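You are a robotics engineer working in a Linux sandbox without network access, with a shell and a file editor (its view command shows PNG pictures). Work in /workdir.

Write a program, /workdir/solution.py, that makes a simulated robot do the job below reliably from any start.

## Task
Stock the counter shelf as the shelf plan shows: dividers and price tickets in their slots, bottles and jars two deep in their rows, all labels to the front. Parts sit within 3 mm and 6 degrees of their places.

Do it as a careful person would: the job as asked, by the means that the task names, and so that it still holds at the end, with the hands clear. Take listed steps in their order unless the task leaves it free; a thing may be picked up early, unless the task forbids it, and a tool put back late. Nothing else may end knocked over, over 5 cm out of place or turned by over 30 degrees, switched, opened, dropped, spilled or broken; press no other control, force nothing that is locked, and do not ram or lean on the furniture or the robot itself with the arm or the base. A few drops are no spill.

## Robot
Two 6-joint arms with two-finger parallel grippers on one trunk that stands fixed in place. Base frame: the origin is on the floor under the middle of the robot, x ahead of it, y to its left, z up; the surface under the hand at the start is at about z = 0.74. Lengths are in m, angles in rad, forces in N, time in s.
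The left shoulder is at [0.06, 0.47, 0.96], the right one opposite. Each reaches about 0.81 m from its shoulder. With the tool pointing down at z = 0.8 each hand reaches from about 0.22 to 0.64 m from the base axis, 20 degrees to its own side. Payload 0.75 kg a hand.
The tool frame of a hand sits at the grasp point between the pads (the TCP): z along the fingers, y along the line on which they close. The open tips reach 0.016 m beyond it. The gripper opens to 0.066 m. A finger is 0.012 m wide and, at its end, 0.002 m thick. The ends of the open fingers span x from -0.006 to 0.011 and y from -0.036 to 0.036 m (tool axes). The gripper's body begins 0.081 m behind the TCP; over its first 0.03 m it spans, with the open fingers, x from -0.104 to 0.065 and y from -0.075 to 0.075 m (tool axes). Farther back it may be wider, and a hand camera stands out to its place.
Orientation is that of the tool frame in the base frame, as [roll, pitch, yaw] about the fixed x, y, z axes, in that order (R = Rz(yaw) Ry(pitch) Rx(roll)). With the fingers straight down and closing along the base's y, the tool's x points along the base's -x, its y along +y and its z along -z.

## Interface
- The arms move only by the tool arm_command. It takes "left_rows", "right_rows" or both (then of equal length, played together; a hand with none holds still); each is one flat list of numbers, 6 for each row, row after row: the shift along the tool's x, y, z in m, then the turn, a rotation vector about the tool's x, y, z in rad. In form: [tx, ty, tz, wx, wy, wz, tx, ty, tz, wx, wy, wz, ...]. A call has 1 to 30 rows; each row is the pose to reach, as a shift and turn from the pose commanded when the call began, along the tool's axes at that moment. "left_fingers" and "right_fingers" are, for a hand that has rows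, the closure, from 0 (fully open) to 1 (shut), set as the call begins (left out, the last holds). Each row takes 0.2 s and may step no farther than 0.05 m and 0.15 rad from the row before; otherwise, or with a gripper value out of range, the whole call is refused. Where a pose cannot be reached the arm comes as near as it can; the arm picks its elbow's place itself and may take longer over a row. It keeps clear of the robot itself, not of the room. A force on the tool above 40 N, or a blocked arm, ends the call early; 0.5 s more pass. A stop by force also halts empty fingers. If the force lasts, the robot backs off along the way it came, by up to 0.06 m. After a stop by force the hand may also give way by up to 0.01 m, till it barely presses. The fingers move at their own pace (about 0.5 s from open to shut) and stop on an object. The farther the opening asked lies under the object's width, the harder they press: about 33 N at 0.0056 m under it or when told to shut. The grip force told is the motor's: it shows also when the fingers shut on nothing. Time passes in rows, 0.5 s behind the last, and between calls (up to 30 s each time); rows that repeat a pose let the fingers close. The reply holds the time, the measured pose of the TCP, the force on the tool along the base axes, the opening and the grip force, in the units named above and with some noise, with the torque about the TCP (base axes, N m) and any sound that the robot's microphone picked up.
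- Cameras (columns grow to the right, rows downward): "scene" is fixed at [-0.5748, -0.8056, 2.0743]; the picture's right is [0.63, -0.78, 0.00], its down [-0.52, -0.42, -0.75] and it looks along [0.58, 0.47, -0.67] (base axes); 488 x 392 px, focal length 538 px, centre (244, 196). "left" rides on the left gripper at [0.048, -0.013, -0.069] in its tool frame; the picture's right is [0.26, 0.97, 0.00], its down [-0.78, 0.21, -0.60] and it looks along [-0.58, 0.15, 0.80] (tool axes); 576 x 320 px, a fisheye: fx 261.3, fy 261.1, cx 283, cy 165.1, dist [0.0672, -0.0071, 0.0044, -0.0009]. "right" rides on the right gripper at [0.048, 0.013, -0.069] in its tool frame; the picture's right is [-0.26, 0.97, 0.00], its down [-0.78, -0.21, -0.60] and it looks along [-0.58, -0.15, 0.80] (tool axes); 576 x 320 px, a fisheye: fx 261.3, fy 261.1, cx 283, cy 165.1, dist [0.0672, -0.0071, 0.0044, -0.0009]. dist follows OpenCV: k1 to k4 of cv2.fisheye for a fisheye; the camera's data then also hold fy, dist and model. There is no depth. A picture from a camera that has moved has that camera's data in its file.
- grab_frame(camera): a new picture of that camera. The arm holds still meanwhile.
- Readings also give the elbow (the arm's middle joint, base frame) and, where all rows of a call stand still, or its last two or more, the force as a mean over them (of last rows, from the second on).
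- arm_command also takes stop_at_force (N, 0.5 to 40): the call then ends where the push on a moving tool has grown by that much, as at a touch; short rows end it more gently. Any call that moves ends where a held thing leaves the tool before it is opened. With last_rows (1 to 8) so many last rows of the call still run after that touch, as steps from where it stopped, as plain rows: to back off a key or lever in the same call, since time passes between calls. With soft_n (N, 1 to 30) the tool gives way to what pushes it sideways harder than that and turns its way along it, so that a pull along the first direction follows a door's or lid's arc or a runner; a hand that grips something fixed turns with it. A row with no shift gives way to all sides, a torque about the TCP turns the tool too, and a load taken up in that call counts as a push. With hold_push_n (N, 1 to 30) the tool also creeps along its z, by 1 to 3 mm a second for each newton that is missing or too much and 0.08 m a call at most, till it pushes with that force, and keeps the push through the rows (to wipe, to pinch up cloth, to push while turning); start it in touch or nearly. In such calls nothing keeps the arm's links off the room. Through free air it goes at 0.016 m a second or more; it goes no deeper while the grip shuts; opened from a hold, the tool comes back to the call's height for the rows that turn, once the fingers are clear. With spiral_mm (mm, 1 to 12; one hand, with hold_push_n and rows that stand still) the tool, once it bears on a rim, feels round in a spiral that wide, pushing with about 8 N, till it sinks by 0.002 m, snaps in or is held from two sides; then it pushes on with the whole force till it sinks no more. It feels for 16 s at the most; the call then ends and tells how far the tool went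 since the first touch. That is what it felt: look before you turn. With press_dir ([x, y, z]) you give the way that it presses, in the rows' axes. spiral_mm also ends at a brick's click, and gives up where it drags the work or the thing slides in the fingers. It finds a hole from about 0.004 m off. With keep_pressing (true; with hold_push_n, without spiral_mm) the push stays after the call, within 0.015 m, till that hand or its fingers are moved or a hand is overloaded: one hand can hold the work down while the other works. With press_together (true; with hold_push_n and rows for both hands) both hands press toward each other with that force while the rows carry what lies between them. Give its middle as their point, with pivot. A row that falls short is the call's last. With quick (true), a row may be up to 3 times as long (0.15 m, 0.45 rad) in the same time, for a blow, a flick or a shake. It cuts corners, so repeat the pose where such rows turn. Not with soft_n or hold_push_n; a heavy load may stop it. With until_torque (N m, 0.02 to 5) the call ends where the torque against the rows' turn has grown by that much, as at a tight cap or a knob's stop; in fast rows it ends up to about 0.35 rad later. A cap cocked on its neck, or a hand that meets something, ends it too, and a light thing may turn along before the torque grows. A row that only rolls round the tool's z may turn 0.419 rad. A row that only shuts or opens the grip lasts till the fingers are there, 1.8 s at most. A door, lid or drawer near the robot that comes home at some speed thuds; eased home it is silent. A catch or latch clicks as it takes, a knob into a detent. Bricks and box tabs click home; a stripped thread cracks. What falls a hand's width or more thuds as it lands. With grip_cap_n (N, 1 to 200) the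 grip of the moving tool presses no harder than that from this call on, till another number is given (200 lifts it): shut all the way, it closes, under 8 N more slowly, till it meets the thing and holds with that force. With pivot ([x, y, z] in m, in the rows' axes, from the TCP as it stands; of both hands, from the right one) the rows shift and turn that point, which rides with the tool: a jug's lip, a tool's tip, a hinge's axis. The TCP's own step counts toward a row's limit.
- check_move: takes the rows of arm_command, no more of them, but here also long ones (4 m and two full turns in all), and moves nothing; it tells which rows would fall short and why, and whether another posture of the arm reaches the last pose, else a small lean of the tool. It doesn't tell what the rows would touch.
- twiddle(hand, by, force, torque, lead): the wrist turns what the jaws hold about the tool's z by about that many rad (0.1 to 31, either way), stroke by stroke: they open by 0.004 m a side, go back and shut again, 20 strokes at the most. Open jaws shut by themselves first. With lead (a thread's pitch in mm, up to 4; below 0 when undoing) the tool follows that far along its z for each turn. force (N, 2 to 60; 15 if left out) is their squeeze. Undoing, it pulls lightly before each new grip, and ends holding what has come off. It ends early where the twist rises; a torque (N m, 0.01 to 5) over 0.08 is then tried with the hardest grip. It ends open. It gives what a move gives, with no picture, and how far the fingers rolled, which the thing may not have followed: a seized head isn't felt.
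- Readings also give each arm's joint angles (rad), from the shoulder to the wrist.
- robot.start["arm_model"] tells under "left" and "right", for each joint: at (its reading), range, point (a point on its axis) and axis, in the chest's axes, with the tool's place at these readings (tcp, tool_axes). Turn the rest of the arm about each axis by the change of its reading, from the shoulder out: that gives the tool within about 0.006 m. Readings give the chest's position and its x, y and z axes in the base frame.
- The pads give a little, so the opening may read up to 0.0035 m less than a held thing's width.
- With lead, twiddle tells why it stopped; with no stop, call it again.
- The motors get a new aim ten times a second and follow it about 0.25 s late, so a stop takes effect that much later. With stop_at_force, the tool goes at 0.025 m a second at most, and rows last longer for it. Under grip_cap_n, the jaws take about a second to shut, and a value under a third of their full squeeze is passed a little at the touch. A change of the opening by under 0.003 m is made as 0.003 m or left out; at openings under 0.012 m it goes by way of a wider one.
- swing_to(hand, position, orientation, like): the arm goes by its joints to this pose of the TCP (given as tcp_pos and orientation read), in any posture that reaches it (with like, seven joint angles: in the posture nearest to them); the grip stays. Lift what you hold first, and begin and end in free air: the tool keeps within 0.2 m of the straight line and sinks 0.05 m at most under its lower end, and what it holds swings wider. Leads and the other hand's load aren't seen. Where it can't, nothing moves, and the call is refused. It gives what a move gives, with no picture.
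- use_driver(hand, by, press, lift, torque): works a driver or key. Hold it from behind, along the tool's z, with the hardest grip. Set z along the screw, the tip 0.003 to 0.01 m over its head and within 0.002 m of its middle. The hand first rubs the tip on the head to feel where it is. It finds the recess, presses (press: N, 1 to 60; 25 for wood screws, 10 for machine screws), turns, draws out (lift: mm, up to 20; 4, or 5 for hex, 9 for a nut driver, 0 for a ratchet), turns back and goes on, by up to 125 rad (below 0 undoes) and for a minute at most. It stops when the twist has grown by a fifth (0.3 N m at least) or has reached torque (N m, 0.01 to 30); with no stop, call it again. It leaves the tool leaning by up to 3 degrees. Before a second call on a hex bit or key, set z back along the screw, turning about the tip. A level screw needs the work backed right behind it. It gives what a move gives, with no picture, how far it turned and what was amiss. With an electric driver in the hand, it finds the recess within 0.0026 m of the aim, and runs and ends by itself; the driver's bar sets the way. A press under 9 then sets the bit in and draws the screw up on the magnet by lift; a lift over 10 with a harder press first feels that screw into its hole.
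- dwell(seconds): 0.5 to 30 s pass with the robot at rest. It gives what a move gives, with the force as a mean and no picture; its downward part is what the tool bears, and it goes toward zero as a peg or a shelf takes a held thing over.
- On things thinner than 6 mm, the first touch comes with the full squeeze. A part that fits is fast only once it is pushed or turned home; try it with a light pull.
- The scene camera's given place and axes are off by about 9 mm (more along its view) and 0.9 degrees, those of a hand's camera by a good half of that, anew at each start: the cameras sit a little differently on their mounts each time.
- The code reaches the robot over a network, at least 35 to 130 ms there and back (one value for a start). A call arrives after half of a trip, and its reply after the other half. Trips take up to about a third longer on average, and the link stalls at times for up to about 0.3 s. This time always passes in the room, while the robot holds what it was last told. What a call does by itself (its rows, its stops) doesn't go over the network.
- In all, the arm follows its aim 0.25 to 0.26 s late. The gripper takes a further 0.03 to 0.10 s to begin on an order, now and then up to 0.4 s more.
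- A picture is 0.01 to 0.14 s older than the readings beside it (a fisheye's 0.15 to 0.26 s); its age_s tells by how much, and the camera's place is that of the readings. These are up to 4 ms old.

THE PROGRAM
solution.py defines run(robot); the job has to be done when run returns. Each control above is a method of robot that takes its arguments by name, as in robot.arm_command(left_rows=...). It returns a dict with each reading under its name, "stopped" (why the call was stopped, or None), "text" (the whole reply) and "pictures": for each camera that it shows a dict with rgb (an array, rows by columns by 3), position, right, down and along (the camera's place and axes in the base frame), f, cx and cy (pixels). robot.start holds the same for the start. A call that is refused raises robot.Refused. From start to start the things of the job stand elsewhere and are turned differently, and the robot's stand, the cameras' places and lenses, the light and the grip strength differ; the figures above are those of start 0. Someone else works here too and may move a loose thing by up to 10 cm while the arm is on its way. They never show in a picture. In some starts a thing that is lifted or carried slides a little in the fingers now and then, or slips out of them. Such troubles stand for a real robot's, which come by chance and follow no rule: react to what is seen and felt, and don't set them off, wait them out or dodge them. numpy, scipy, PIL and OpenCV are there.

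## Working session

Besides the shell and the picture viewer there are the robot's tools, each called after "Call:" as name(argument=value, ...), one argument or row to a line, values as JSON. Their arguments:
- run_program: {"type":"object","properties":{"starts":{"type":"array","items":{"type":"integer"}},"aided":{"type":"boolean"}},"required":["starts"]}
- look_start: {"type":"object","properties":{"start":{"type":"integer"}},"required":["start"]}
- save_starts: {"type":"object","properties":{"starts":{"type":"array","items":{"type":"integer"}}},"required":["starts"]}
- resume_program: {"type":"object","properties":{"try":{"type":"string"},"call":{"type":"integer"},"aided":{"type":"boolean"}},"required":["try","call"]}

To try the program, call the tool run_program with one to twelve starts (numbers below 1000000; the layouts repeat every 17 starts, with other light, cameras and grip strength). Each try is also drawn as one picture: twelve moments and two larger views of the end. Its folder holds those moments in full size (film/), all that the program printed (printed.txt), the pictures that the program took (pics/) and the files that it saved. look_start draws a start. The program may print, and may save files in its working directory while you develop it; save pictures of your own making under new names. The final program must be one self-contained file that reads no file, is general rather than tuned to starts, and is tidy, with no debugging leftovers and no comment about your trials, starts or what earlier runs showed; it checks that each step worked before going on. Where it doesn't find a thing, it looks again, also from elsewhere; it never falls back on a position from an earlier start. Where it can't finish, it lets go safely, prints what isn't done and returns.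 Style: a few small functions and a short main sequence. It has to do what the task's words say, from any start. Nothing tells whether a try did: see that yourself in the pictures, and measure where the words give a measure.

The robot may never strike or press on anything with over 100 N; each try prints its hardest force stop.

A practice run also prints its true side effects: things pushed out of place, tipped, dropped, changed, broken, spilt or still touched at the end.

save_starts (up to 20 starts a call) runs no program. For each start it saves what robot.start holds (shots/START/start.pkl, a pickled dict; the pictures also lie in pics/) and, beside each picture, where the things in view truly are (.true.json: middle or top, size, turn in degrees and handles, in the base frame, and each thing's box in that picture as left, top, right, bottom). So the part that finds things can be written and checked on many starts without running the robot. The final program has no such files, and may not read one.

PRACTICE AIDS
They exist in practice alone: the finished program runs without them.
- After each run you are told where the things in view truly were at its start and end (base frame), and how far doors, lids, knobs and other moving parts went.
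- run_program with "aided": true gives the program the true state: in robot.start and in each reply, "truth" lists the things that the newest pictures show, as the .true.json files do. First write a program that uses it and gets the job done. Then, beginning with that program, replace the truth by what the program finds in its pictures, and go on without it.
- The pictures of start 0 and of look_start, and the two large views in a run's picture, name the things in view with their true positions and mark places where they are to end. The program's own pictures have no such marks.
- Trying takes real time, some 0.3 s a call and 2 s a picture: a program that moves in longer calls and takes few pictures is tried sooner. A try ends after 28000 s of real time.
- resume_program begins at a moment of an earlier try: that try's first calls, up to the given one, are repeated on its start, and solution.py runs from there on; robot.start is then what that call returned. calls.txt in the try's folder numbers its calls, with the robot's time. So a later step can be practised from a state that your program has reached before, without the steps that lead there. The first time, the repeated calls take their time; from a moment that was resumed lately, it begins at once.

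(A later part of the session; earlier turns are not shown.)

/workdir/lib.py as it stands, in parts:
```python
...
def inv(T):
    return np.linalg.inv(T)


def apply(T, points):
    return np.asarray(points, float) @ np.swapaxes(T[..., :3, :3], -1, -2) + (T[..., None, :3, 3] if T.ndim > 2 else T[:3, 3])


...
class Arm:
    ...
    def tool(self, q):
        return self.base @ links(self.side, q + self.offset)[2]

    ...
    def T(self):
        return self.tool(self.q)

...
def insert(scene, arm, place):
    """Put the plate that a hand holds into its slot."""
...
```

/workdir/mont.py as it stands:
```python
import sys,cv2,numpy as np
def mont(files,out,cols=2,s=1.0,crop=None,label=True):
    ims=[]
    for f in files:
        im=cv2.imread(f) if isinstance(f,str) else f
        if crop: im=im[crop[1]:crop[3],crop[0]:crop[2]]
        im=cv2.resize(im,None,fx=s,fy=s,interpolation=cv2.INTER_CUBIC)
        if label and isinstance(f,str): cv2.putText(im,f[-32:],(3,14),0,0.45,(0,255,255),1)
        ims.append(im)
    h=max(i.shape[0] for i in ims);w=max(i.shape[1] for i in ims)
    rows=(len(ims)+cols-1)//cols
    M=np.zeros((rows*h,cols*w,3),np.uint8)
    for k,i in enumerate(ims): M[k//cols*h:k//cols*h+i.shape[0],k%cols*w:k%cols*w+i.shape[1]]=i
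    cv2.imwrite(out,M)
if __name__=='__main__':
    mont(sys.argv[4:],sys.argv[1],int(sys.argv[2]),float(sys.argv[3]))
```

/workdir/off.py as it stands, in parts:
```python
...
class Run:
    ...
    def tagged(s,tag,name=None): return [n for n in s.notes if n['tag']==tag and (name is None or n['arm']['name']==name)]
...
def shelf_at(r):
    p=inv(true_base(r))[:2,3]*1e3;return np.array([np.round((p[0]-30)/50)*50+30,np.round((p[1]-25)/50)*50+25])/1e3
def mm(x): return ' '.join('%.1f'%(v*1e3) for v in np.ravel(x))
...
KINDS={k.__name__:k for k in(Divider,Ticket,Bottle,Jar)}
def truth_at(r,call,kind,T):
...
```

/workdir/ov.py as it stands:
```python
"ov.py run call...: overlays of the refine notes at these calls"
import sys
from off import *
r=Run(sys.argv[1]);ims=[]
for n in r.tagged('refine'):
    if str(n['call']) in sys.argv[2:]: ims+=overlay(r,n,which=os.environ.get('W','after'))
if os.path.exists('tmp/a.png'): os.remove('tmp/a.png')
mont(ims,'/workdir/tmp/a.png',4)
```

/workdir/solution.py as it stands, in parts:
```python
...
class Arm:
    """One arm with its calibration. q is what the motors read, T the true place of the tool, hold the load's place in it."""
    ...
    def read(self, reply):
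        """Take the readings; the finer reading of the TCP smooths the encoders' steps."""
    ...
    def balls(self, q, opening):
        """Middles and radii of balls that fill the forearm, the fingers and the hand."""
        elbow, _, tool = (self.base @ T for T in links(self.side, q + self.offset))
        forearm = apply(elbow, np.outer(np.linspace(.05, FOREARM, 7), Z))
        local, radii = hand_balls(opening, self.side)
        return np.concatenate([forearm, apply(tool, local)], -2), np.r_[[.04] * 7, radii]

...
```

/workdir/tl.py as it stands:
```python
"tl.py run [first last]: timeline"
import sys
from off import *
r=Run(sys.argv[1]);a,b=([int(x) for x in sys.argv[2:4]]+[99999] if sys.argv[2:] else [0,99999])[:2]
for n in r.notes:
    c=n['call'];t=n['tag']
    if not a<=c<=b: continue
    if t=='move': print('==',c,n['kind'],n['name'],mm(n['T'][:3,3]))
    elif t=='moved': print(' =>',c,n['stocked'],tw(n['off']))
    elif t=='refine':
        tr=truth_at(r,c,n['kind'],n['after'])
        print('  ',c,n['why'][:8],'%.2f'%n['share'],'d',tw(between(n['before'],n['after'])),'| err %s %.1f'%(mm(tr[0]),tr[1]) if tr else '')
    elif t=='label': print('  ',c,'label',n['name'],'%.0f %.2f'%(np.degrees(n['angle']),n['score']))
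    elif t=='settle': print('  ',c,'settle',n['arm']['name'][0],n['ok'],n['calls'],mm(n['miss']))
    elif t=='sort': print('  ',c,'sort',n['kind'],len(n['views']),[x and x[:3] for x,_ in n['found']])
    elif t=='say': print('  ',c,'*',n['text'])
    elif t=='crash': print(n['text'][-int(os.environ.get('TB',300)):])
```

```bash
cd /workdir && export OMP_NUM_THREADS=1 OPENBLAS_NUM_THREADS=1; cat > tmp/u1.py <<'E'
import sys;sys.path.insert(0,'/workdir')
from off import *
r=Run(sys.argv[1]);a,b=map(int,sys.argv[2:4])
F={n['call']:n for n in r.tagged('follow')}
for i in range(a,min(b+1,len(r.log))):
    nm,args,rep=r.log[i]
    if nm=='grab_frame': continue
    h='left' if 'left_rows' in args or args.get('hand')=='left' else 'right'
    t=rep.get('text','');t=' | '.join(l for l in t.split('\n') if not any(l.startswith(k) for k in('left_','right_','time','chest')))
    print(i,nm[:3],h[0],len(args.get(h+'_rows',[]))//6,np.delete(rep.get(h+'_joint angles',np.zeros(7)),2),'cmd',F[i]['command'] if i in F else '',rep.get(h+'_force'),t[:330])
E
python3 tmp/u1.py 017_start0 231 240; python3 tmp/u1.py 017_start13 228 240;  python3 tmp/u1.py 017_start8 237 252
```

```text
231 arm r 2 [0.784 0.447 1.911 0.089 0.707 2.471] cmd  [0.0, -0.5, 5.3] right joints allow a turn about the tool's z of: [0.524, -5.411]
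232 arm r 10 [0.784 0.361 1.88  0.086 0.827 2.48 ] cmd [0.7854 0.3187 1.8749 0.0824 0.8241 2.4885] [-1.2, -1.1, -3.4] right joints allow a turn about the tool's z of: [0.524, -5.411]
233 arm r 21 [0.827 0.897 0.827 0.084 1.354 2.419] cmd [0.8321 0.8932 0.824  0.0839 1.3562 2.4196] [1.3, 0.4, 1.4] right joints allow a turn about the tool's z of: [0.524, -5.411]
234 arm l 22 [ 1.243  0.787  1.143 -0.723  1.157  1.574] cmd [ 1.2466  0.7875  1.1211 -0.7276  1.163   1.5763] [-1.3, 6.8, 0.5] left joints allow a turn about the tool's z of: [4.538, -1.396]
236 arm r 7 [0.852 0.988 0.677 0.028 1.468 2.454] cmd  [-7.1, -8.4, -0.8] right hand out of reach, approached as far as the arm can: row 6 (row 6: the arm would meet the other arm; short by 0.005 m and 0.052 rad) | right joints allow a turn about the tool's z of: [0.524, -2.269]
237 swi r 0 [0. 0. 0. 0. 0. 0.] cmd  None 
228 arm r 2 [ 0.866  0.38   2.033 -0.016  0.707 -0.651] cmd  [-1.1, -1.0, 4.0] right joints allow a turn about the tool's z of: [3.665, -2.269]
229 arm r 10 [ 0.866  0.284  2.007 -0.017  0.824 -0.654] cmd [ 0.8678  0.2501  1.9928 -0.0123  0.8284 -0.658 ] [-0.4, -1.1, -3.3] right joints allow a turn about the tool's z of: [3.665, -2.269]
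230 arm r 22 [ 0.808  0.822  0.976  0.005  1.342 -0.754] cmd [ 0.8073  0.8054  0.9914  0.0055  1.3301 -0.7549] [1.8, 1.2, 2.0] right joints allow a turn about the tool's z of: [3.665, -2.269]
231 arm l 24 [ 1.304  0.787  1.148 -0.794  0.984  1.368] cmd [ 1.3077  0.7765  1.1446 -0.8031  0.9855  1.3773] [-0.3, 4.2, 1.4] left joints allow a turn about the tool's z of: [4.363, -1.571]
233 arm r 5 [ 0.846  0.929  0.819 -0.077  1.475 -0.703] cmd [ 0.8479  0.9306  0.7878 -0.0789  1.4902 -0.7025] [-5.9, -7.3, -0.6] right joints allow a turn about the tool's z of: [3.665, -2.269]
234 arm r 3 [ 0.846  0.941  0.812 -0.077  1.477 -0.703] cmd  [2.3, 1.8, 1.3] right hand out of reach, approached as far as the arm can: row 2 (row 2: the arm would meet the other arm; short by 0.004 m and 0.0 rad) | right joints allow a turn about the tool's z of: [3.665, -2.269]
235 swi r 0 [0. 0. 0. 0. 0. 0.] cmd  None 
237 arm r 2 [0.698 0.461 1.932 0.3   0.538 1.965] cmd  [-1.8, -2.2, 1.7] right joints allow a turn about the tool's z of: [1.047, -4.887]
238 arm r 10 [0.698 0.37  1.915 0.271 0.642 2.011] cmd [0.6987 0.334  1.8992 0.2586 0.6454 2.0239] [-0.7, -0.8, -3.4] right joints allow a turn about the tool's z of: [1.047, -5.061]
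239 arm r 22 [0.759 0.941 0.784 0.155 1.192 2.232] cmd [0.7633 0.9264 0.7784 0.159  1.1815 2.2326] [-7.2, -7.8, 0.2] right joints allow a turn about the tool's z of: [0.698, -5.236]
240 arm l 25 [ 1.208  0.962  1.168 -1.471  1.082  2.023] cmd [ 1.2102  0.9581  1.1545 -1.478   1.0886  2.0212] [-1.8, 6.1, 2.4] left joints allow a turn about the tool's z of: [5.061, -1.047]
242 arm r 7 [0.798 1.08  0.546 0.051 1.367 2.307] cmd [0.7996 1.0819 0.5132 0.0468 1.3795 2.3143] [-8.4, -8.6, 0.1] right joints allow a turn about the tool's z of: [0.698, -5.236]
243 arm r 3 [0.798 1.093 0.548 0.045 1.354 2.307] cmd [0.7996 1.0821 0.5515 0.0472 1.3472 2.3057] [-0.7, -1.6, 1.9] right joints allow a turn about the tool's z of: [0.698, -5.236]
244 arm r 9 [0.798 1.096 0.545 0.045 1.354 2.309] cmd [0.7996 1.0789 0.5537 0.0523 1.3446 2.3065] [-6.0, -5.8, 0.8] right joints allow a turn about the tool's z of: [0.698, -5.236]
245 arm r 9 [0.798 1.091 0.56  0.051 1.34  2.314] cmd [0.7995 1.0737 0.5573 0.0544 1.3421 2.3064] [4.6, 4.4, 1.6] right joints allow a turn about the tool's z of: [0.698, -5.236]
246 arm r 9 [0.798 1.08  0.569 0.049 1.34  2.306] cmd [0.7999 1.0713 0.5534 0.0537 1.3465 2.3037] [-1.4, -1.0, -0.3] right joints allow a turn about the tool's z of: [0.698, -5.236]
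247 arm r 2 [0.798 1.082 0.569 0.049 1.34  2.306] cmd [0.7998 1.0774 0.5449 0.0538 1.3509 2.3051] [1.1, -0.9, 1.3] right joints allow a turn about the tool's z of: [0.698, -5.236]
248 arm r 2 [0.798 1.086 0.56  0.051 1.347 2.304] cmd [0.7998 1.0799 0.5449 0.0538 1.3509 2.3051] [-7.2, -8.7, 1.6] right joints allow a turn about the tool's z of: [0.698, -5.236]
249 arm r 2 [0.798 1.087 0.557 0.052 1.346 2.306] cmd [0.7998 1.0823 0.5449 0.0538 1.3509 2.3051] [-0.8, -1.7, 1.8] right joints allow a turn about the tool's z of: [0.698, -5.236]
250 arm r 29 [0.789 1.129 0.473 0.054 1.384 2.299] cmd [0.7874 1.127  0.4433 0.0541 1.3942 2.3002] [-7.2, -8.2, 0.0] right joints allow a turn about the tool's z of: [0.698, -5.236]
251 arm r 3 [0.789 1.157 0.417 0.054 1.407 2.299] cmd [0.7876 1.1344 0.4389 0.0541 1.3872 2.3001] [-7.6, -7.1, 1.3] right joints allow a turn about the tool's z of: [0.698, -5.236]
```

```bash
cd /workdir && export OMP_NUM_THREADS=1 OPENBLAS_NUM_THREADS=1; python3 tl.py 017_start3 330; cat tmp/i1.py; python3 tmp/i1.py 017_start8 241 252
```

```text
   332 inspect 0.67 d -1.0 1.7 -1.4/-0.4 -2.4 -1.8 | err -1.1 -4.9 3.0 -2.8
   332 label coriander 1 0.88
   340 settle l False 6 1.0 0.9 1.0
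   348 set_down 0.83 d -8.8 -2.2 0.2/0.0 -0.0 0.0 | err -0.9 -0.3 0.2 -1.8
   348 label coriander 1 0.82
 => 348 False -8.7 -0.9 0.2/0.0 -0.0 1.2
== 348 Bottle coriander 124.1 88.7 966.2
   352 take 0.97 d -0.3 -0.9 0.6/0.0 0.0 0.0 | err -1.8 -0.1 0.8 -0.8
   354 settle l True 1 1.0 -0.5 0.8
   360 inspect 0.77 d 0.5 2.2 -0.5/0.6 0.7 0.6 | err 0.0 0.5 0.0 -0.4
   360 label coriander -2 0.91
   367 settle l True 5 -0.8 -0.1 0.6
   375 set_down 0.90 d 0.9 -3.7 0.3/0.0 -0.0 -0.0 | err -0.6 0.1 0.3 -1.6
   375 label coriander 1 0.76
 => 375 False 0.9 -3.6 0.3/0.0 -0.0 1.4
== 375 Bottle coriander 121.4 79.1 966.3
   379 take 0.87 d 0.0 -0.9 0.6/0.0 0.0 -0.0 | err -1.5 0.1 0.8 -0.6
   381 settle l True 1 0.9 -0.4 0.2
   387 inspect 0.78 d 0.6 2.4 -0.6/0.4 0.6 0.5 | err -0.6 0.7 -0.5 -0.7
   387 label coriander -2 0.91
   395 settle l False 6 -1.8 0.6 -1.5
   400 set_down 0.91 d 0.5 -2.9 0.2/0.0 0.0 -0.0 | err -0.7 -0.4 0.2 -2.0
   400 label coriander 1 0.77
 => 400 False 2.4 -2.7 0.2/0.0 0.0 1.0
== 400 Bottle coriander 122.3 77.6 966.2
   404 take 0.87 d 0.2 -0.6 0.8/0.0 0.0 0.0 | err -1.3 -0.6 1.0 -1.0
   406 settle l True 1 0.2 -0.5 0.3
   412 inspect 0.69 d 0.2 1.0 -0.5/1.0 0.3 0.2 | err -0.5 0.2 -0.2 -0.8
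   412 label coriander -1 0.91
   420 settle l False 6 -0.9 -1.2 1.4
   428 set_down 0.91 d 0.5 -3.7 0.3/0.0 0.0 0.0 | err -0.7 -0.2 0.3 -2.2
   428 label coriander 1 0.78
 => 428 False 1.2 -2.8 0.3/0.0 0.0 0.8
== 428 Bottle coriander 122.2 78.8 966.3
   432 take 0.87 d -0.1 -0.6 0.8/0.0 -0.0 0.0 | err -1.3 -0.1 1.1 -1.2
   434 settle l True 1 0.3 -0.7 0.8
   440 inspect 0.72 d 0.4 2.2 -0.9/1.1 0.6 0.5 | err -0.2 0.5 -0.8 -0.5
   440 label coriander -2 0.90
   448 settle l False 6 0.3 -1.8 -3.1
   456 set_down 0.80 d 0.9 -3.8 0.3/0.0 -0.0 0.0 | err -0.1 -0.4 0.3 -2.9
   456 label coriander 1 0.77
 => 456 False 0.3 -3.1 0.3/0.0 -0.0 1.1
== 456 Bottle coriander 121.9 79.7 966.3
   460 take 0.84 d 0.2 -0.7 0.5/0.0 0.0 0.0 | err -0.8 -0.6 0.8 -1.9
   462 settle l True 1 -0.1 -0.1 0.1
   468 inspect 0.78 d 0.6 2.9 -0.5/0.4 0.2 0.2 | err -0.1 0.8 0.1 -1.8
   468 label coriander 0 0.92
   475 settle l True 5 -0.0 -0.0 1.8
   484 set_down 0.89 d -0.3 -2.6 0.3/0.0 0.0 0.0 | err -0.5 -0.4 0.3 -1.0
   484 label coriander 0 0.79
 => 484 True 0.4 -1.6 0.3/0.0 0.0 -0.0
== 484 Bottle coriander 135.1 381.0 940.7
   488 move_con 0.87 d -0.8 0.6 -0.1/0.0 -0.0 -0.0 | err -0.7 0.6 0.5 63.0
   488 label coriander -63 0.97
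   491 take 0.87 d 0.4 -0.6 0.8/0.0 0.0 -0.0 | err -1.1 -0.0 1.3 -0.0
   495 settle l True 3 0.7 0.4 -0.7
   501 inspect 0.78 d 1.7 1.9 -1.2/0.9 0.5 0.6 | err -1.0 0.3 -1.0 0.5
   501 label coriander -2 0.91
   506 settle l True 3 -0.0 0.3 -1.9
   514 set_down 0.83 d 0.6 -3.3 -0.5/-0.0 0.0 -0.0 | err -0.9 -0.0 -0.5 -2.0
   514 label coriander 0 0.82
 => 514 True 0.0 -0.8 -0.5/-0.0 0.0 0.0
== 514 Bottle coriander 200.4 295.6 940.2
   518 move_con 0.89 d -0.7 0.6 0.5/0.0 -0.0 -0.0 | err -0.2 0.3 0.7 78.0
   518 label coriander -77 0.97
   521 take 0.97 d 0.2 -0.6 0.4/0.0 -0.0 0.0 | err -0.8 -0.1 1.1 1.0
   523 settle l True 1 1.3 -0.5 -0.5
   530 inspect 0.60 d -0.4 1.9 -3.9/0.1 0.1 0.1 | err 0.9 -0.5 0.6 0.2
   530 label coriander -4 0.90
   538 settle l False 6 0.7 2.6 0.4
   543 set_down 0.39 d -0.0 0.0 0.0/0.0 0.0 0.0 | err 0.2 1.1 0.0 -3.5
 => 543 False -0.1 1.2 0.0/0.0 0.0 0.5
^^^^^^^^^
  File "solution.py", line 1696, in _
    old(scene, thing, views, frame)
    ~~~^^^^^^^^^^^^^^^^^^^^^^^^^^^^
  File "solution.py", line 1371, in refine
    raise Trouble(f'the {thing} is not seen where it should be')
<run_path>.Trouble: the coriander bottle is not seen where it should be

import sys;sys.path.insert(0,'/workdir')
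from off import *
r=Run(sys.argv[1]);a,b=map(int,sys.argv[2:4]);sh=shelf_at(r)
arm=None
for n in r.notes:
    c=n['call']
    if n['tag']=='settle': arm=r.arm(n['arm'])
    if n['tag']=='follow' and a<=c<=b and n['load'] and arm and arm.name==n['name'] and arm.hold is not None:
        k=KINDS[n['load']];T=arm.tool(n['q'])@arm.hold;G=arm.tool(n['target'])@arm.hold
        bot=lambda T:apply(T,(0,0,-k.HEIGHT));t=truth_at(r,c,n['load'],T)
        f=r.log[c][2].get(arm.name+'_force')
        print(c,'goal',mm(bot(G)),'is',mm(bot(T)-bot(G)),'| true mid',mm(np.array(t[2]['centre'])-(*sh,0)),'err',mm(t[0]),'tilt',t[2].get('tilt'),f,''.join('-+'[int(h>0)] for h in n['heading']))
242 goal 9.5 4.2 784.8 is -0.5 -0.6 -1.7 | true mid 9.0 -1.0 817.0 err 0.1 -11.9 -16.3 tilt 8 [-8.4, -8.6, 0.1] ++--++
243 goal 10.1 4.8 777.8 is -0.2 -1.7 -2.9 | true mid 9.0 -1.0 809.0 err 0.9 -12.2 -16.4 tilt 8 [-0.7, -1.6, 1.9] +++---
244 goal 10.1 4.8 777.8 is -0.2 -1.5 -4.2 | true mid 10.0 -1.0 807.0 err -0.1 -11.9 -15.8 tilt 8 [-6.0, -5.8, 0.8] ++++--
245 goal 10.1 4.8 777.8 is -0.4 -0.7 -5.2 | true mid 9.0 -1.0 806.0 err 0.7 -11.3 -15.8 tilt 8 [4.6, 4.4, 1.6] ++++--
246 goal 10.1 4.8 777.8 is -1.0 -0.9 -1.8 | true mid 9.0 -1.0 810.0 err 0.1 -11.5 -16.5 tilt 8 [-1.4, -1.0, -0.3] ++++--
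247 goal 9.7 -2.5 786.9 is -0.6 -0.4 -0.1 | true mid 9.0 -1.0 809.0 err 0.1 1.1 1.6 tilt 8 [1.1, -0.9, 1.3] ++++--
248 goal 9.4 -2.8 785.4 is -0.6 0.1 1.5 | true mid 9.0 0.0 809.0 err -0.2 0.4 1.7 tilt 8 [-7.2, -8.7, 1.6] ++++--
249 goal 9.1 -3.2 783.9 is -0.0 1.1 3.0 | true mid 9.0 0.0 809.0 err 0.1 1.0 1.7 tilt 8 [-0.8, -1.7, 1.8] ++++--
250 goal 16.1 -3.2 783.3 is 0.4 1.3 4.3 | true mid 16.0 0.0 810.0 err 0.4 1.1 1.4 tilt 7 [-7.2, -8.2, 0.0] -+-++-
251 goal 16.4 -2.7 780.2 is 2.4 3.1 7.0 | true mid 17.0 1.0 810.0 err 1.6 2.1 1.1 tilt 7 [-7.6, -7.1, 1.3] -+-+--
```

View /workdir/runs/017_start3/film.png

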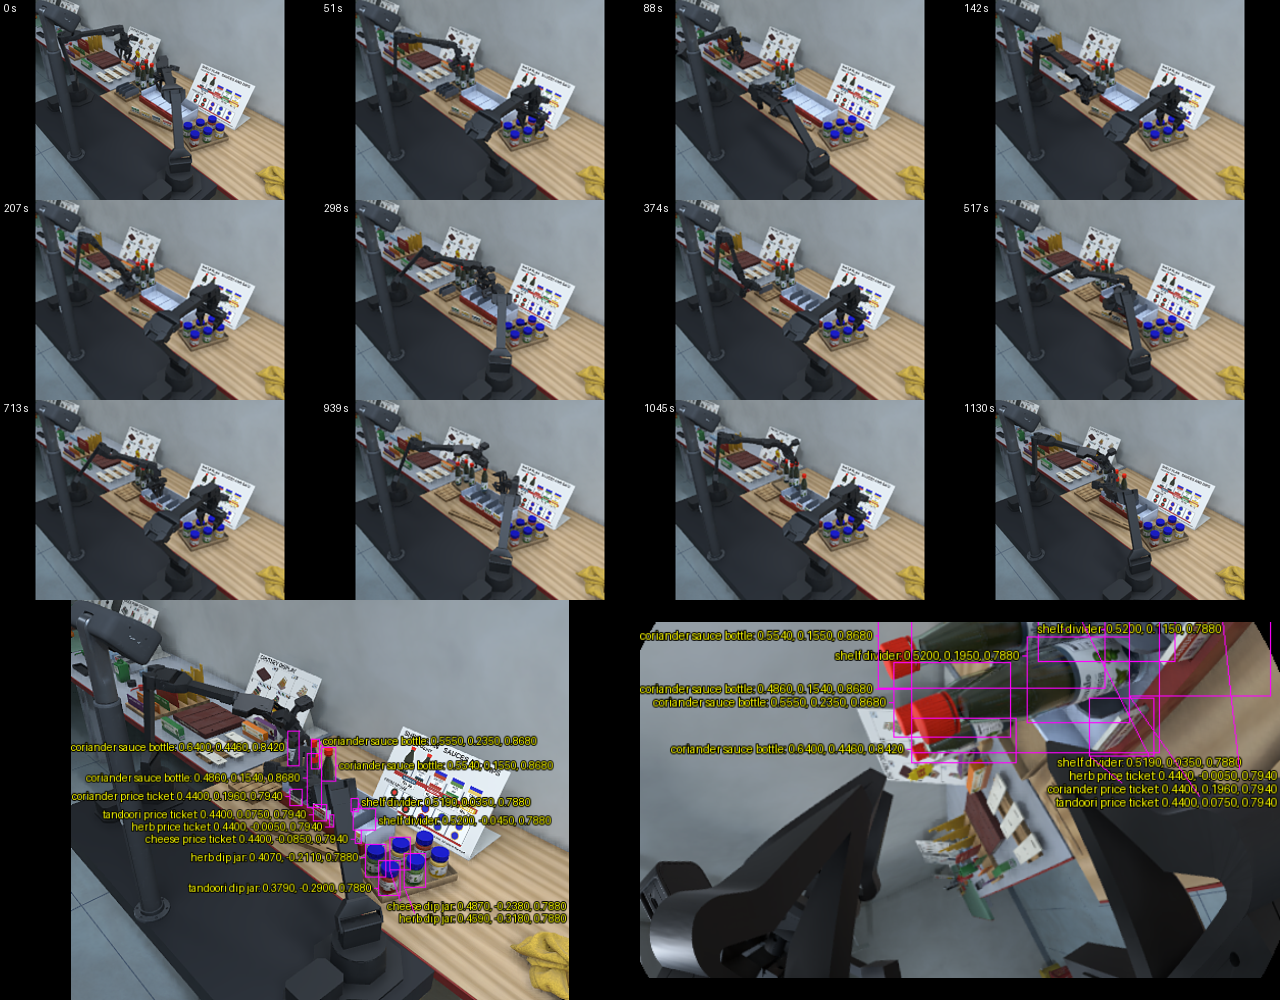

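```bash
cd /workdir && export OMP_NUM_THREADS=1 OPENBLAS_NUM_THREADS=1; cat > tmp/i3.py <<'E'
"container trace: foot by readings vs truth"
import sys;sys.path.insert(0,'/workdir')
from off import *
r=Run(sys.argv[1]);a,b=map(int,sys.argv[2:4]);sh=shelf_at(r)
arms={};kind=None
for n in r.notes:
    c=n['call']
    if n['tag']=='look': 
        for st in n['arm'],n['arm']['partner']: arms[st['name']]=r.arm({k:v for k,v in st.items() if k!='partner'})
    if n['tag']=='refine' and n['holder']:
        h=arms[n['holder']['name']];h.hold=inv(h.tool(n['holder']['q']))@n['after']
    if n['tag']=='follow' and a<=c<=b and arms[n['name']].hold is not None:
        arm=arms[n['name']];kind=n['load'] or kind
        if not kind: continue
        k=KINDS[kind];T=arm.tool(n['q'])@arm.hold;G=arm.tool(n['target'])@arm.hold
        bot=lambda T:apply(T,(0,0,-k.HEIGHT));t=truth_at(r,c,kind,T)
        f=r.log[c][2].get(arm.name+'_force')
        if t: print(c,arm.name[0],'L' if n['load'] else ' ','goal',mm(bot(G)),'foot',mm(bot(T)-bot(G)),'top',mm(T[:3,3]-G[:3,3]),'| true mid',mm(np.array(t[2]['centre'])-(*sh,0)),'err',mm(t[0]),'tilt',t[2].get('tilt'),f,''.join('-+'[int(h>0)] for h in n['heading']),(1e3*(n['q']-n['target'])).round())
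E
python3 tmp/i3.py 017_start3 356 375; python3 tmp/i3.py 017_start3 497 543;python3 tl.py 017_start3 310 332
```

```text
356 l L goal 119.2 82.1 832.7 foot -1.3 1.5 -10.5 top 1.9 -0.1 -10.5 | true mid 124.0 90.0 922.0 err -2.3 -3.6 -1.9 tilt 1 [0.4, 0.5, -6.8] ---++- [-3. 21. -6.  4.  3.  0.]
357 l L goal 122.4 73.2 832.5 foot -4.1 1.5 -6.5 top -0.3 0.2 -6.5 | true mid 125.0 82.0 926.0 err -2.3 -4.4 -2.1 tilt 2 [-5.6, 4.5, -5.5] -+-+-- [ -2.  12.  -6.  13.  11. -10.]
358 r   goal 88.4 155.8 952.7 foot -0.6 -1.6 -2.2 top 0.0 -1.4 -1.4 | true mid 126.0 81.0 926.0 err -31.3 -23.1 41.6 tilt 1 [-6.3, -3.8, 0.4] ++-+-- [-3. -0.  2. -5.  5. -2.]
361 l L goal 125.0 80.0 835.0 foot -2.2 0.7 -7.5 top 0.9 -0.5 -7.5 | true mid 123.0 80.0 925.0 err 1.3 0.1 0.5 tilt 2 [-5.9, 6.1, -4.9] ++-+++ [-2. 16. -7.  8.  6. -6.]
362 l L goal 125.0 80.0 784.0 foot -3.8 -1.7 -6.2 top -0.9 -2.0 -6.2 | true mid 122.0 78.0 875.0 err 0.7 0.1 0.8 tilt 2 [0.3, -0.7, -1.1] +++--+ [ 1. 12. -5. 13.  3. -8.]
363 l L goal 126.2 79.0 775.0 foot -2.6 -1.5 -4.5 top -0.2 -2.3 -4.5 | true mid 123.0 78.0 868.0 err 1.2 -0.4 0.5 tilt 1 [0.9, -3.0, 3.1] +++--+ [  1.  12. -10.  14.   5. -16.]
364 l L goal 126.2 79.0 775.0 foot -1.2 1.0 -4.6 top -0.1 -0.1 -4.6 | true mid 123.0 80.0 868.0 err 1.9 -0.0 0.4 tilt 1 [1.1, -2.5, 2.9] +++--+ [ 1.  9. -1. -2.  3.  4.]
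365 l L goal 126.2 79.0 775.0 foot -2.2 0.1 -4.4 top -0.3 0.2 -4.4 | true mid 123.0 80.0 868.0 err 1.4 -0.4 0.6 tilt 1 [1.1, -1.5, 1.6] +++--+ [-2.  5.  2.  9. -3. -5.]
366 l L goal 126.2 79.0 775.0 foot -1.8 0.9 -3.6 top -0.7 0.2 -3.6 | true mid 123.0 80.0 869.0 err 1.3 0.1 0.4 tilt 1 [-0.1, 1.0, -3.0] +++--+ [-0.  3.  4.  2. -2. -2.]
367 l L goal 126.2 79.0 775.0 foot -0.7 -0.3 0.6 top -0.4 0.7 0.6 | true mid 124.0 80.0 873.0 err 1.1 -0.3 0.5 tilt 1 [1.4, -0.6, -1.1] +++--+ [-0. -2.  0.  2.  3.  7.]
368 l L goal 125.2 79.8 771.0 foot -0.2 -1.4 1.2 top -0.3 0.0 1.2 | true mid 124.0 79.0 870.0 err 0.9 0.2 0.2 tilt 1 [1.3, -1.1, -2.2] +++--+ [-0. -3.  1.  2. -0.  7.]
369 l L goal 124.9 80.1 769.5 foot 0.2 -1.9 2.0 top -0.3 0.1 2.0 | true mid 124.0 79.0 869.0 err 0.9 0.1 0.5 tilt 1 [0.4, -1.3, -0.2] +++--+ [-1. -6.  4.  2. -4.  7.]
370 l L goal 124.5 80.4 768.0 foot 0.6 -2.1 2.6 top -0.3 -0.3 2.6 | true mid 124.0 79.0 868.0 err 0.9 0.0 0.6 tilt 1 [-0.9, 0.6, -1.6] +++--+ [ 0. -7.  4. -0. -5.  7.]
371 l L goal 124.1 80.7 766.5 foot 1.0 -0.7 3.9 top -0.1 0.8 3.9 | true mid 123.0 80.0 868.0 err 2.0 0.4 0.4 tilt 1 [-5.0, 4.3, -0.6] +++--+ [-0. -8.  3. -2. -0.  9.]
373 l   goal 97.7 80.3 819.1 foot 5.7 -1.9 8.1 top 2.4 0.5 8.1 | true mid 122.0 79.0 868.0 err -19.8 0.3 57.3 tilt 0 [1.5, -0.7, -2.2] +--++- [-3. -8. -7. -4. -4.  4.]
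497 l L goal 138.2 381.6 809.7 foot -5.2 1.0 -9.5 top -0.2 0.6 -9.5 | true mid 132.0 382.0 899.0 err 2.3 -0.1 -0.9 tilt 1 [0.6, 0.9, -6.2] ---++- [ 0. 18. -3. -2. 11.  4.]
498 l L goal 130.0 158.3 833.4 foot -2.9 3.2 -5.8 top 0.1 1.2 -5.8 | true mid 126.0 162.0 926.0 err 1.3 -1.4 -0.4 tilt 1 [-5.2, 2.6, -4.1] -+---- [ -3.  10.  -3.   4.  10. -10.]
499 r   goal 104.9 240.3 941.0 foot -0.9 -0.4 -4.9 top -0.4 0.0 -3.7 | true mid 128.0 161.0 927.0 err -36.0 -12.4 42.7 tilt 1 [-7.1, -6.7, 1.9] ++-+-+ [ 0.  3.  2. -2.  2. -2.]
502 l L goal 125.0 160.0 835.0 foot -0.8 2.6 -7.0 top 1.9 0.9 -7.0 | true mid 124.0 162.0 926.0 err 1.6 -0.2 0.0 tilt 2 [1.0, -1.7, -5.4] ----++ [ -4.  16.  -6.   6.   6. -12.]
503 l L goal 125.0 160.0 784.0 foot -2.0 2.4 -4.7 top 1.0 1.0 -4.8 | true mid 123.0 162.0 877.0 err 1.5 -0.3 0.3 tilt 2 [0.9, -0.5, -1.4] -++--+ [ -4.  12.  -9.  11.  13. -14.]
504 l L goal 126.5 159.2 775.1 foot -1.2 2.4 -4.4 top 1.9 1.3 -4.4 | true mid 125.0 162.0 868.0 err 1.1 -0.5 0.6 tilt 1 [0.0, -0.7, 0.6] -++--+ [ -4.  14. -13.   7.  16.  -6.]
505 l L goal 126.5 159.2 775.1 foot -3.1 0.7 -4.5 top -0.8 -0.1 -4.5 | true mid 122.0 160.0 868.0 err 1.8 -0.0 0.5 tilt 1 [1.1, 0.4, -0.5] -++--+ [ -1.   7.  -1.  10.   5. -12.]
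506 l L goal 126.5 159.2 775.1 foot -0.6 0.6 -1.9 top 0.6 0.3 -1.9 | true mid 124.0 160.0 871.0 err 1.8 0.1 0.2 tilt 1 [0.7, -1.1, -1.2] -++--+ [-1.  6. -5.  0.  5.  3.]
507 l L goal 125.3 159.8 771.0 foot 0.6 1.2 0.0 top 0.4 0.9 0.0 | true mid 124.0 161.0 869.0 err 1.7 0.0 0.0 tilt 1 [0.4, 0.3, -1.4] -++--+ [-0. -0.  0. -9.  0. 10.]
508 l L goal 124.8 160.1 769.5 foot 2.0 0.8 1.0 top 0.9 0.6 1.0 | true mid 124.0 161.0 868.0 err 2.4 -0.3 0.5 tilt 1 [0.1, 1.1, 1.4] -++--+ [  0.  -1.   0. -10.  -3.  10.]
509 l L goal 124.4 160.3 768.0 foot 3.4 0.1 2.5 top 1.1 0.3 2.5 | true mid 125.0 160.0 868.0 err 2.0 0.4 0.5 tilt 1 [-3.1, 1.3, 1.1] -++--+ [ -0.  -4.   2. -10.  -9.   8.]
510 l L goal 123.9 160.6 766.5 foot 3.6 -0.0 4.0 top 1.0 0.3 4.0 | true mid 125.0 160.0 868.0 err 1.7 0.4 0.5 tilt 1 [-2.9, 2.1, 3.6] -++--+ [  0.  -6.   1. -10.  -7.   8.]
512 l   goal 99.0 169.4 819.1 foot 3.1 -2.4 2.3 top 0.3 -1.8 2.3 | true mid 125.0 160.0 868.0 err -23.8 7.0 51.3 tilt 0 [5.5, -2.8, -0.2] +-+++- [  3.  -4.   4.  -5. -14.   1.]
515 r   goal -219.5 -538.0 871.8 foot 1.5 -0.5 2.4 top -0.5 -0.7 2.7 | true mid 124.0 80.0 868.0 err -326.4 -618.3 103.0 tilt 0 [3.6, 0.1, 2.8] --+-+- [-5. -8. -4.  1.  2. -4.]
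517 l   goal 77.9 307.3 741.3 foot 0.2 -0.9 0.9 top 0.0 -1.0 0.9 | true mid 200.0 296.0 842.0 err -106.6 5.8 -3.1 tilt 0 [-5.1, 1.1, -0.6] ++-+-- [ 2. -1. -2.  1.  3. -2.]
520 l   goal 176.4 298.6 796.6 foot 0.7 -2.5 0.1 top 1.2 -1.9 0.1 | true mid 200.0 296.0 842.0 err -23.7 -0.8 52.6 tilt 0 [-6.8, 0.6, -1.0] ++--++ [ 2.  5. -9.  5.  6. -2.]
522 l   goal 202.8 297.4 744.9 foot 0.4 0.1 -0.8 top 1.1 -0.5 -0.8 | true mid 200.0 296.0 842.0 err 2.5 -0.0 0.1 tilt 0 [-5.6, 1.8, -0.8] -+---+ [ 0.  6. -9.  4.  7. -8.]
523 l   goal 202.8 297.4 744.9 foot 0.7 0.1 -0.5 top 1.3 -0.5 -0.5 | true mid 200.0 296.0 842.0 err 2.7 -0.1 0.3 tilt 0 [-4.7, 0.9, 0.4] -+---+ [ 0.  6. -9.  4.  6. -8.]
525 l L goal 202.8 297.4 809.9 foot -4.2 0.8 -11.7 top 0.8 0.4 -11.7 | true mid 197.0 297.0 896.0 err 3.0 -0.2 0.2 tilt 1 [0.1, -0.4, -6.7] ---++- [-2. 22. -6.  8.  9. -7.]
527 l L goal 60.1 80.2 834.4 foot -1.5 2.7 -4.5 top 1.4 1.0 -4.5 | true mid 57.0 82.0 927.0 err 2.1 -1.0 1.0 tilt 1 [-0.1, -0.2, -1.3] -++--+ [ -5.  11.  -8.  13.  10. -14.]
528 r   goal 137.6 84.1 937.3 foot -0.1 0.8 -1.7 top 0.2 0.5 -1.5 | true mid 56.0 83.0 925.0 err -1.6 -38.1 43.8 tilt 1 [-1.8, -3.2, 0.4] ++---+ [-1.  3. -0. -5. -3.  7.]
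531 l L goal 55.0 80.0 835.0 foot -0.7 0.8 -4.9 top 1.0 -0.2 -4.9 | true mid 55.0 79.0 931.0 err 0.1 1.3 -2.9 tilt 1 [-4.0, 4.6, -4.7] ++--++ [-3.  9. -1.  7. -2. -9.]
532 l L goal 55.0 80.0 784.0 foot -0.9 -4.0 2.6 top 0.8 -0.3 2.6 | true mid 55.0 77.0 887.0 err -0.0 0.8 -2.4 tilt 1 [0.5, -0.1, 4.7] +++--+ [-5. -1. -9. 24.  4. -3.]
533 l L goal 56.3 78.8 775.0 foot 1.8 -5.1 5.4 top 2.4 -0.4 5.3 | true mid 57.0 76.0 881.0 err 0.7 0.6 -2.6 tilt 2 [1.5, 0.0, 7.4] +++--+ [ -6.  -3. -14.  20.   4.   3.]
534 l L goal 56.3 78.8 775.0 foot 2.5 -3.5 3.5 top 1.7 0.4 3.4 | true mid 57.0 77.0 879.0 err 0.7 0.9 -2.5 tilt 2 [1.9, -0.4, 8.0] +++--+ [-4. -5. -1.  2. -6. 15.]
535 l L goal 56.3 78.8 775.0 foot 3.2 -0.5 3.3 top 2.1 0.8 3.3 | true mid 58.0 78.0 879.0 err 0.3 1.5 -2.7 tilt 1 [1.1, 2.9, 7.9] +++--+ [-3. -2. -6. -3.  3.  8.]
536 l L goal 56.3 78.8 775.0 foot 1.7 -2.0 0.8 top 1.5 0.5 0.8 | true mid 57.0 78.0 876.0 err 0.3 0.7 -2.2 tilt 1 [3.8, 1.3, 9.0] +++--+ [-4. -1. -0.  2. -7. 10.]
537 l L goal 56.3 78.8 775.0 foot 1.5 0.4 0.4 top 1.1 1.2 0.4 | true mid 57.0 79.0 876.0 err -0.1 1.2 -2.6 tilt 1 [3.1, 1.6, 9.1] +++--+ [-3. -1.  1. -3. -3.  7.]
538 l L goal 56.3 78.8 775.0 foot 0.8 2.5 0.4 top 0.9 1.9 0.4 | true mid 56.0 81.0 876.0 err 0.4 0.6 -2.6 tilt 0 [2.6, 1.6, 7.3] +++--+ [-3. -0. -2. -1.  6. -0.]
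539 l L goal 55.3 79.8 771.0 foot 1.0 0.3 2.9 top 0.5 1.6 2.9 | true mid 56.0 80.0 874.0 err -0.1 0.8 -2.1 tilt 1 [0.2, 5.7, 9.0] +++--+ [-2. -6.  0. -1.  3.  8.]
541 l   goal 28.9 85.1 823.2 foot -4.5 4.6 -6.5 top -3.8 -1.6 -6.6 | true mid 56.0 79.0 868.0 err -31.4 7.7 46.7 tilt 0 [-0.5, 0.4, -2.7] +--++- [  9.   5.  12.  -6.  -1. -27.]
   314 insert 0.87 d 0.0 0.4 2.6/0.0 0.3 0.0 | err 1.2 -0.2 0.5 -0.1
   317 insert 0.93 d 0.1 0.3 -0.6/0.0 -0.1 -0.0 | err 1.5 -0.4 -0.1 -0.1
 => 317 True 0.4 1.5 -0.1/0.3 0.0 -0.1
== 317 Bottle coriander 125.2 306.0 940.2
   321 move_con 0.87 d -0.8 0.1 0.3/-0.0 -0.0 -0.0 | err -0.6 0.1 0.5 108.0
   321 label coriander -109 0.95
   324 take 0.94 d 0.4 -0.6 0.7/0.0 0.0 0.0 | err -1.3 -0.1 1.2 -1.0
   326 settle l True 1 0.9 -0.2 1.8
   332 inspect 0.67 d -1.0 1.7 -1.4/-0.4 -2.4 -1.8 | err -1.1 -4.9 3.0 -2.8
   332 label coriander 1 0.88
```

```bash
cd /workdir && export OMP_NUM_THREADS=1 OPENBLAS_NUM_THREADS=1; python3 ov.py 017_start3 332 348 360 375 530 543
```

```text
(no output)
```

View /workdir/tmp/a.png

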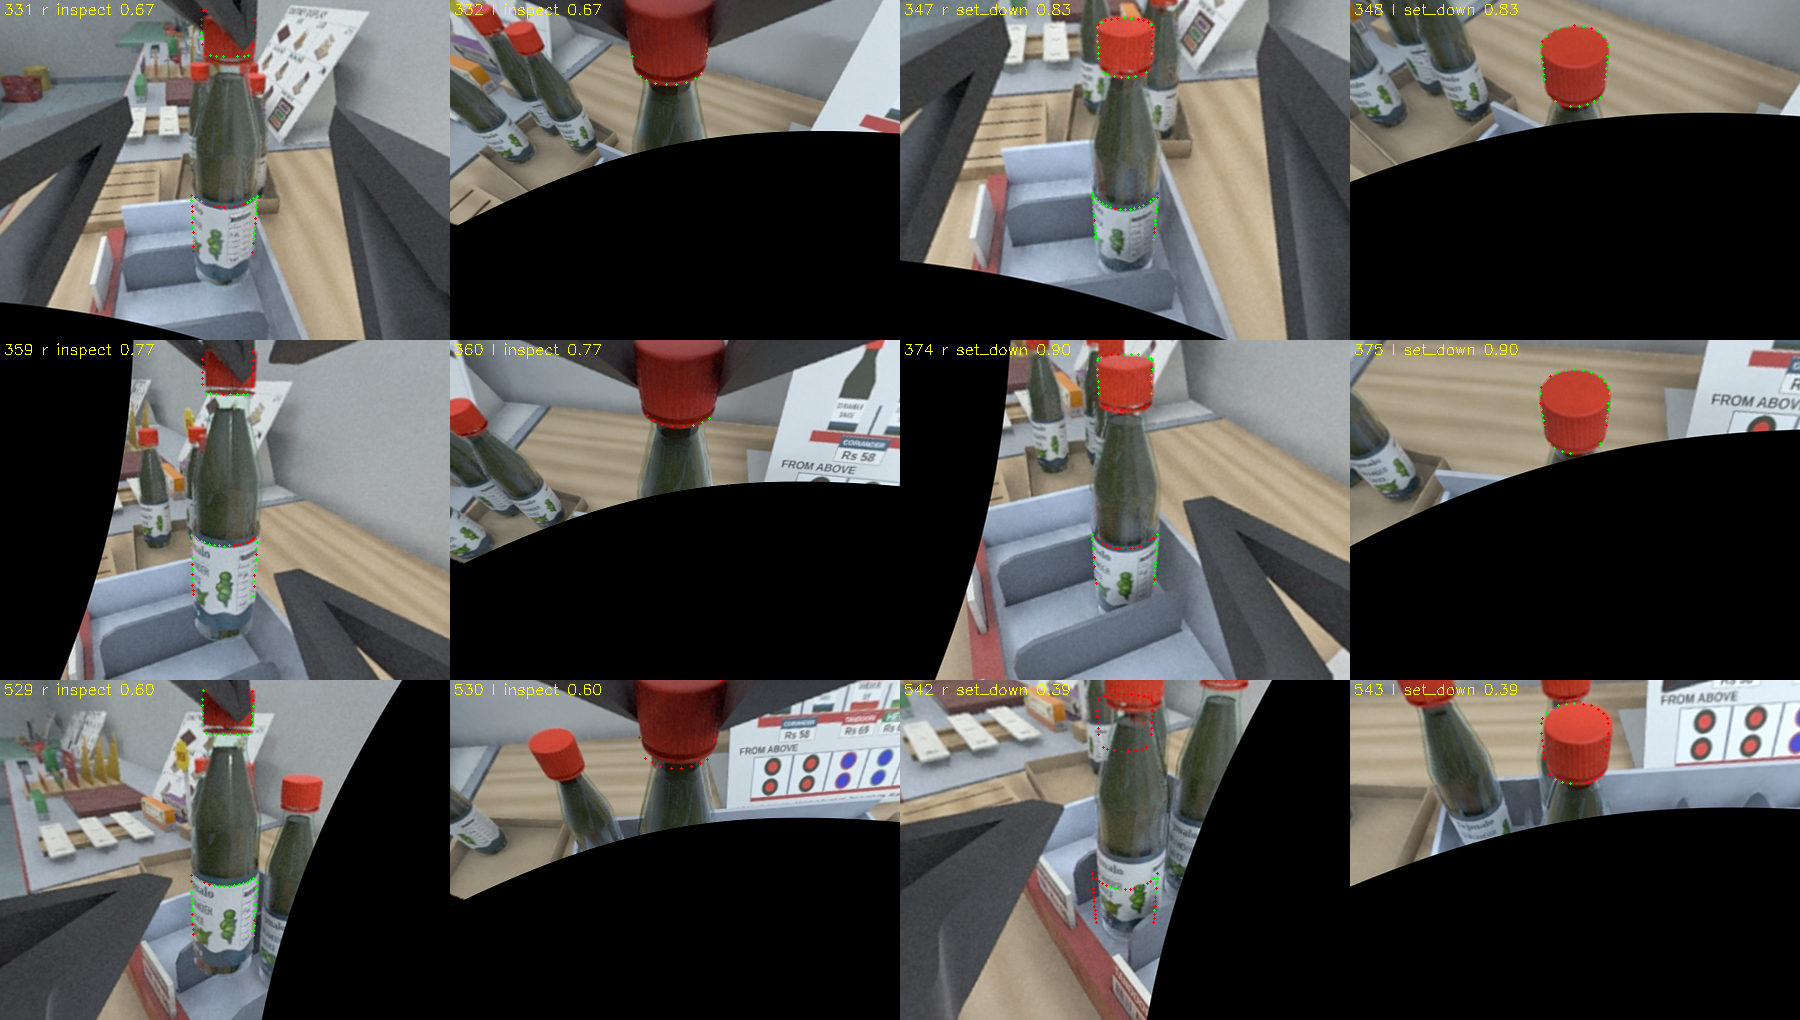

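```bash
cd /workdir && export OMP_NUM_THREADS=1 OPENBLAS_NUM_THREADS=1; ls -la --time-style=full-iso runs/017_start3/pics | sed -n '4p;$p'; ls -la --time-style=full-iso runs/017_start3/log.pkl solution.py; cat > tmp/u2.py <<'E'
import sys;sys.path.insert(0,'/workdir')
from off import *
def gaps(r,i,cal):
    rep=r.log[i][2];out=[]
    B=[]
    for h in 'left','right':
        a=Arm(r,h)
        if cal: a=r.arm({k:v for k,v in r.tagged('cal',h)[-1]['arm'].items() if k!='partner'})
        a.load=None;a.read(rep);B.append(a.balls(a.q,a.opening))
    D=np.linalg.norm(B[0][0][:,None]-B[1][0],axis=-1)-B[0][1][:,None]-B[1][1]
    k=np.unravel_index(D.argmin(),D.shape)
    body=np.r_[0:7,49:61]
    Db=D[np.ix_(body,body)]
    return '%.0f (%d,%d) body %.0f'%(D.min()*1e3,*k,Db.min()*1e3),D.min()
for run,calls in ('017_start0',[234,236]),('017_start13',[233,234]),('017_start3',[528,531,532,533,539,541]):
    r=Run(run)
    for i in calls: print(run,i,gaps(r,i,0)[0],'| cal',gaps(r,i,1)[0],np.delete(r.log[i][2]['right_joint angles'],2))
for run in '017_start0','017_start3','017_start8':
    r=Run(run);g=[(gaps(r,i,0),i) for i in range(60,len(r.log)) if 'left_joint angles' in r.log[i][2]]
    print(run,[(i,x[0]) for x,i in sorted(g,key=lambda x:x[0][1])[:40:4]])
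E
python3 tmp/u2.py
```

```text
-rw-r--r-- 1 agent agent    274 1970-01-01 00:00:00.000000000 +0000 000_left.json
-rw-r--r-- 1 agent agent 305096 1970-01-01 00:00:00.000000000 +0000 596_scene.png
-rw-r--r-- 1 agent agent 3394523 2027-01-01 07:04:52.632419803 +0000 runs/017_start3/log.pkl
-rw-r--r-- 1 agent agent   87508 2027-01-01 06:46:09.045952837 +0000 solution.py
017_start0 234 14 (56,53) body 14 | cal 26 (56,4) body 26 [0.829 0.899 0.831 0.084 1.354 2.417]
017_start0 236 13 (56,4) body 13 | cal 11 (56,4) body 11 [0.852 0.988 0.677 0.028 1.468 2.454]
017_start13 233 14 (56,3) body 14 | cal 16 (56,4) body 16 [ 0.846  0.929  0.819 -0.077  1.475 -0.703]
017_start13 234 12 (56,3) body 12 | cal 14 (56,3) body 14 [ 0.846  0.941  0.812 -0.077  1.477 -0.703]
017_start3 528 45 (49,45) body 72 | cal 31 (49,45) body 57 [ 1.145  0.52   1.459 -1.524  0.473  0.267]
017_start3 531 43 (49,45) body 67 | cal 30 (49,45) body 53 [ 1.145  0.52   1.457 -1.524  0.471  0.267]
017_start3 532 24 (49,41) body 67 | cal 8 (49,41) body 51 [ 1.143  0.531  1.457 -1.515  0.471  0.264]
017_start3 533 24 (49,41) body 67 | cal 8 (49,41) body 51 [ 1.141  0.538  1.457 -1.511  0.471  0.262]
017_start3 539 24 (49,41) body 66 | cal 7 (49,41) body 50 [ 1.145  0.546  1.461 -1.504  0.469  0.262]
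017_start3 541 39 (49,45) body 53 | cal 24 (44,39) body 36 [ 1.147  0.546  1.459 -1.517  0.468  0.26 ]
017_start0 [(99, '12 (49,8) body 100'), (96, '15 (49,8) body 102'), (93, '17 (49,8) body 99'), (91, '18 (49,8) body 98'), (219, '19 (43,49) body 58'), (217, '21 (43,49) body 56'), (215, '22 (45,49) body 55'), (213, '23 (45,49) body 54'), (153, '23 (54,57) body 23'), (200, '25 (54,57) body 25')]
017_start3 [(254, '-6 (56,49) body -6'), (247, '-0 (45,49) body 26'), (253, '1 (45,49) body 21'), (124, '11 (49,18) body 42'), (89, '14 (49,7) body 99'), (315, '14 (53,22) body 51'), (336, '15 (49,28) body 96'), (343, '15 (49,28) body 96'), (85, '16 (49,7) body 97'), (341, '18 (49,28) body 98')]
017_start8 [(229, '-12 (57,49) body -12'), (204, '4 (28,29) body 12'), (228, '7 (57,60) body 7'), (175, '8 (43,49) body 41'), (216, '8 (57,59) body 8'), (222, '9 (57,60) body 9'), (219, '9 (57,59) body 9'), (202, '9 (9,8) body 13'), (170, '10 (43,49) body 37'), (155, '10 (30,29) body 12')]
```

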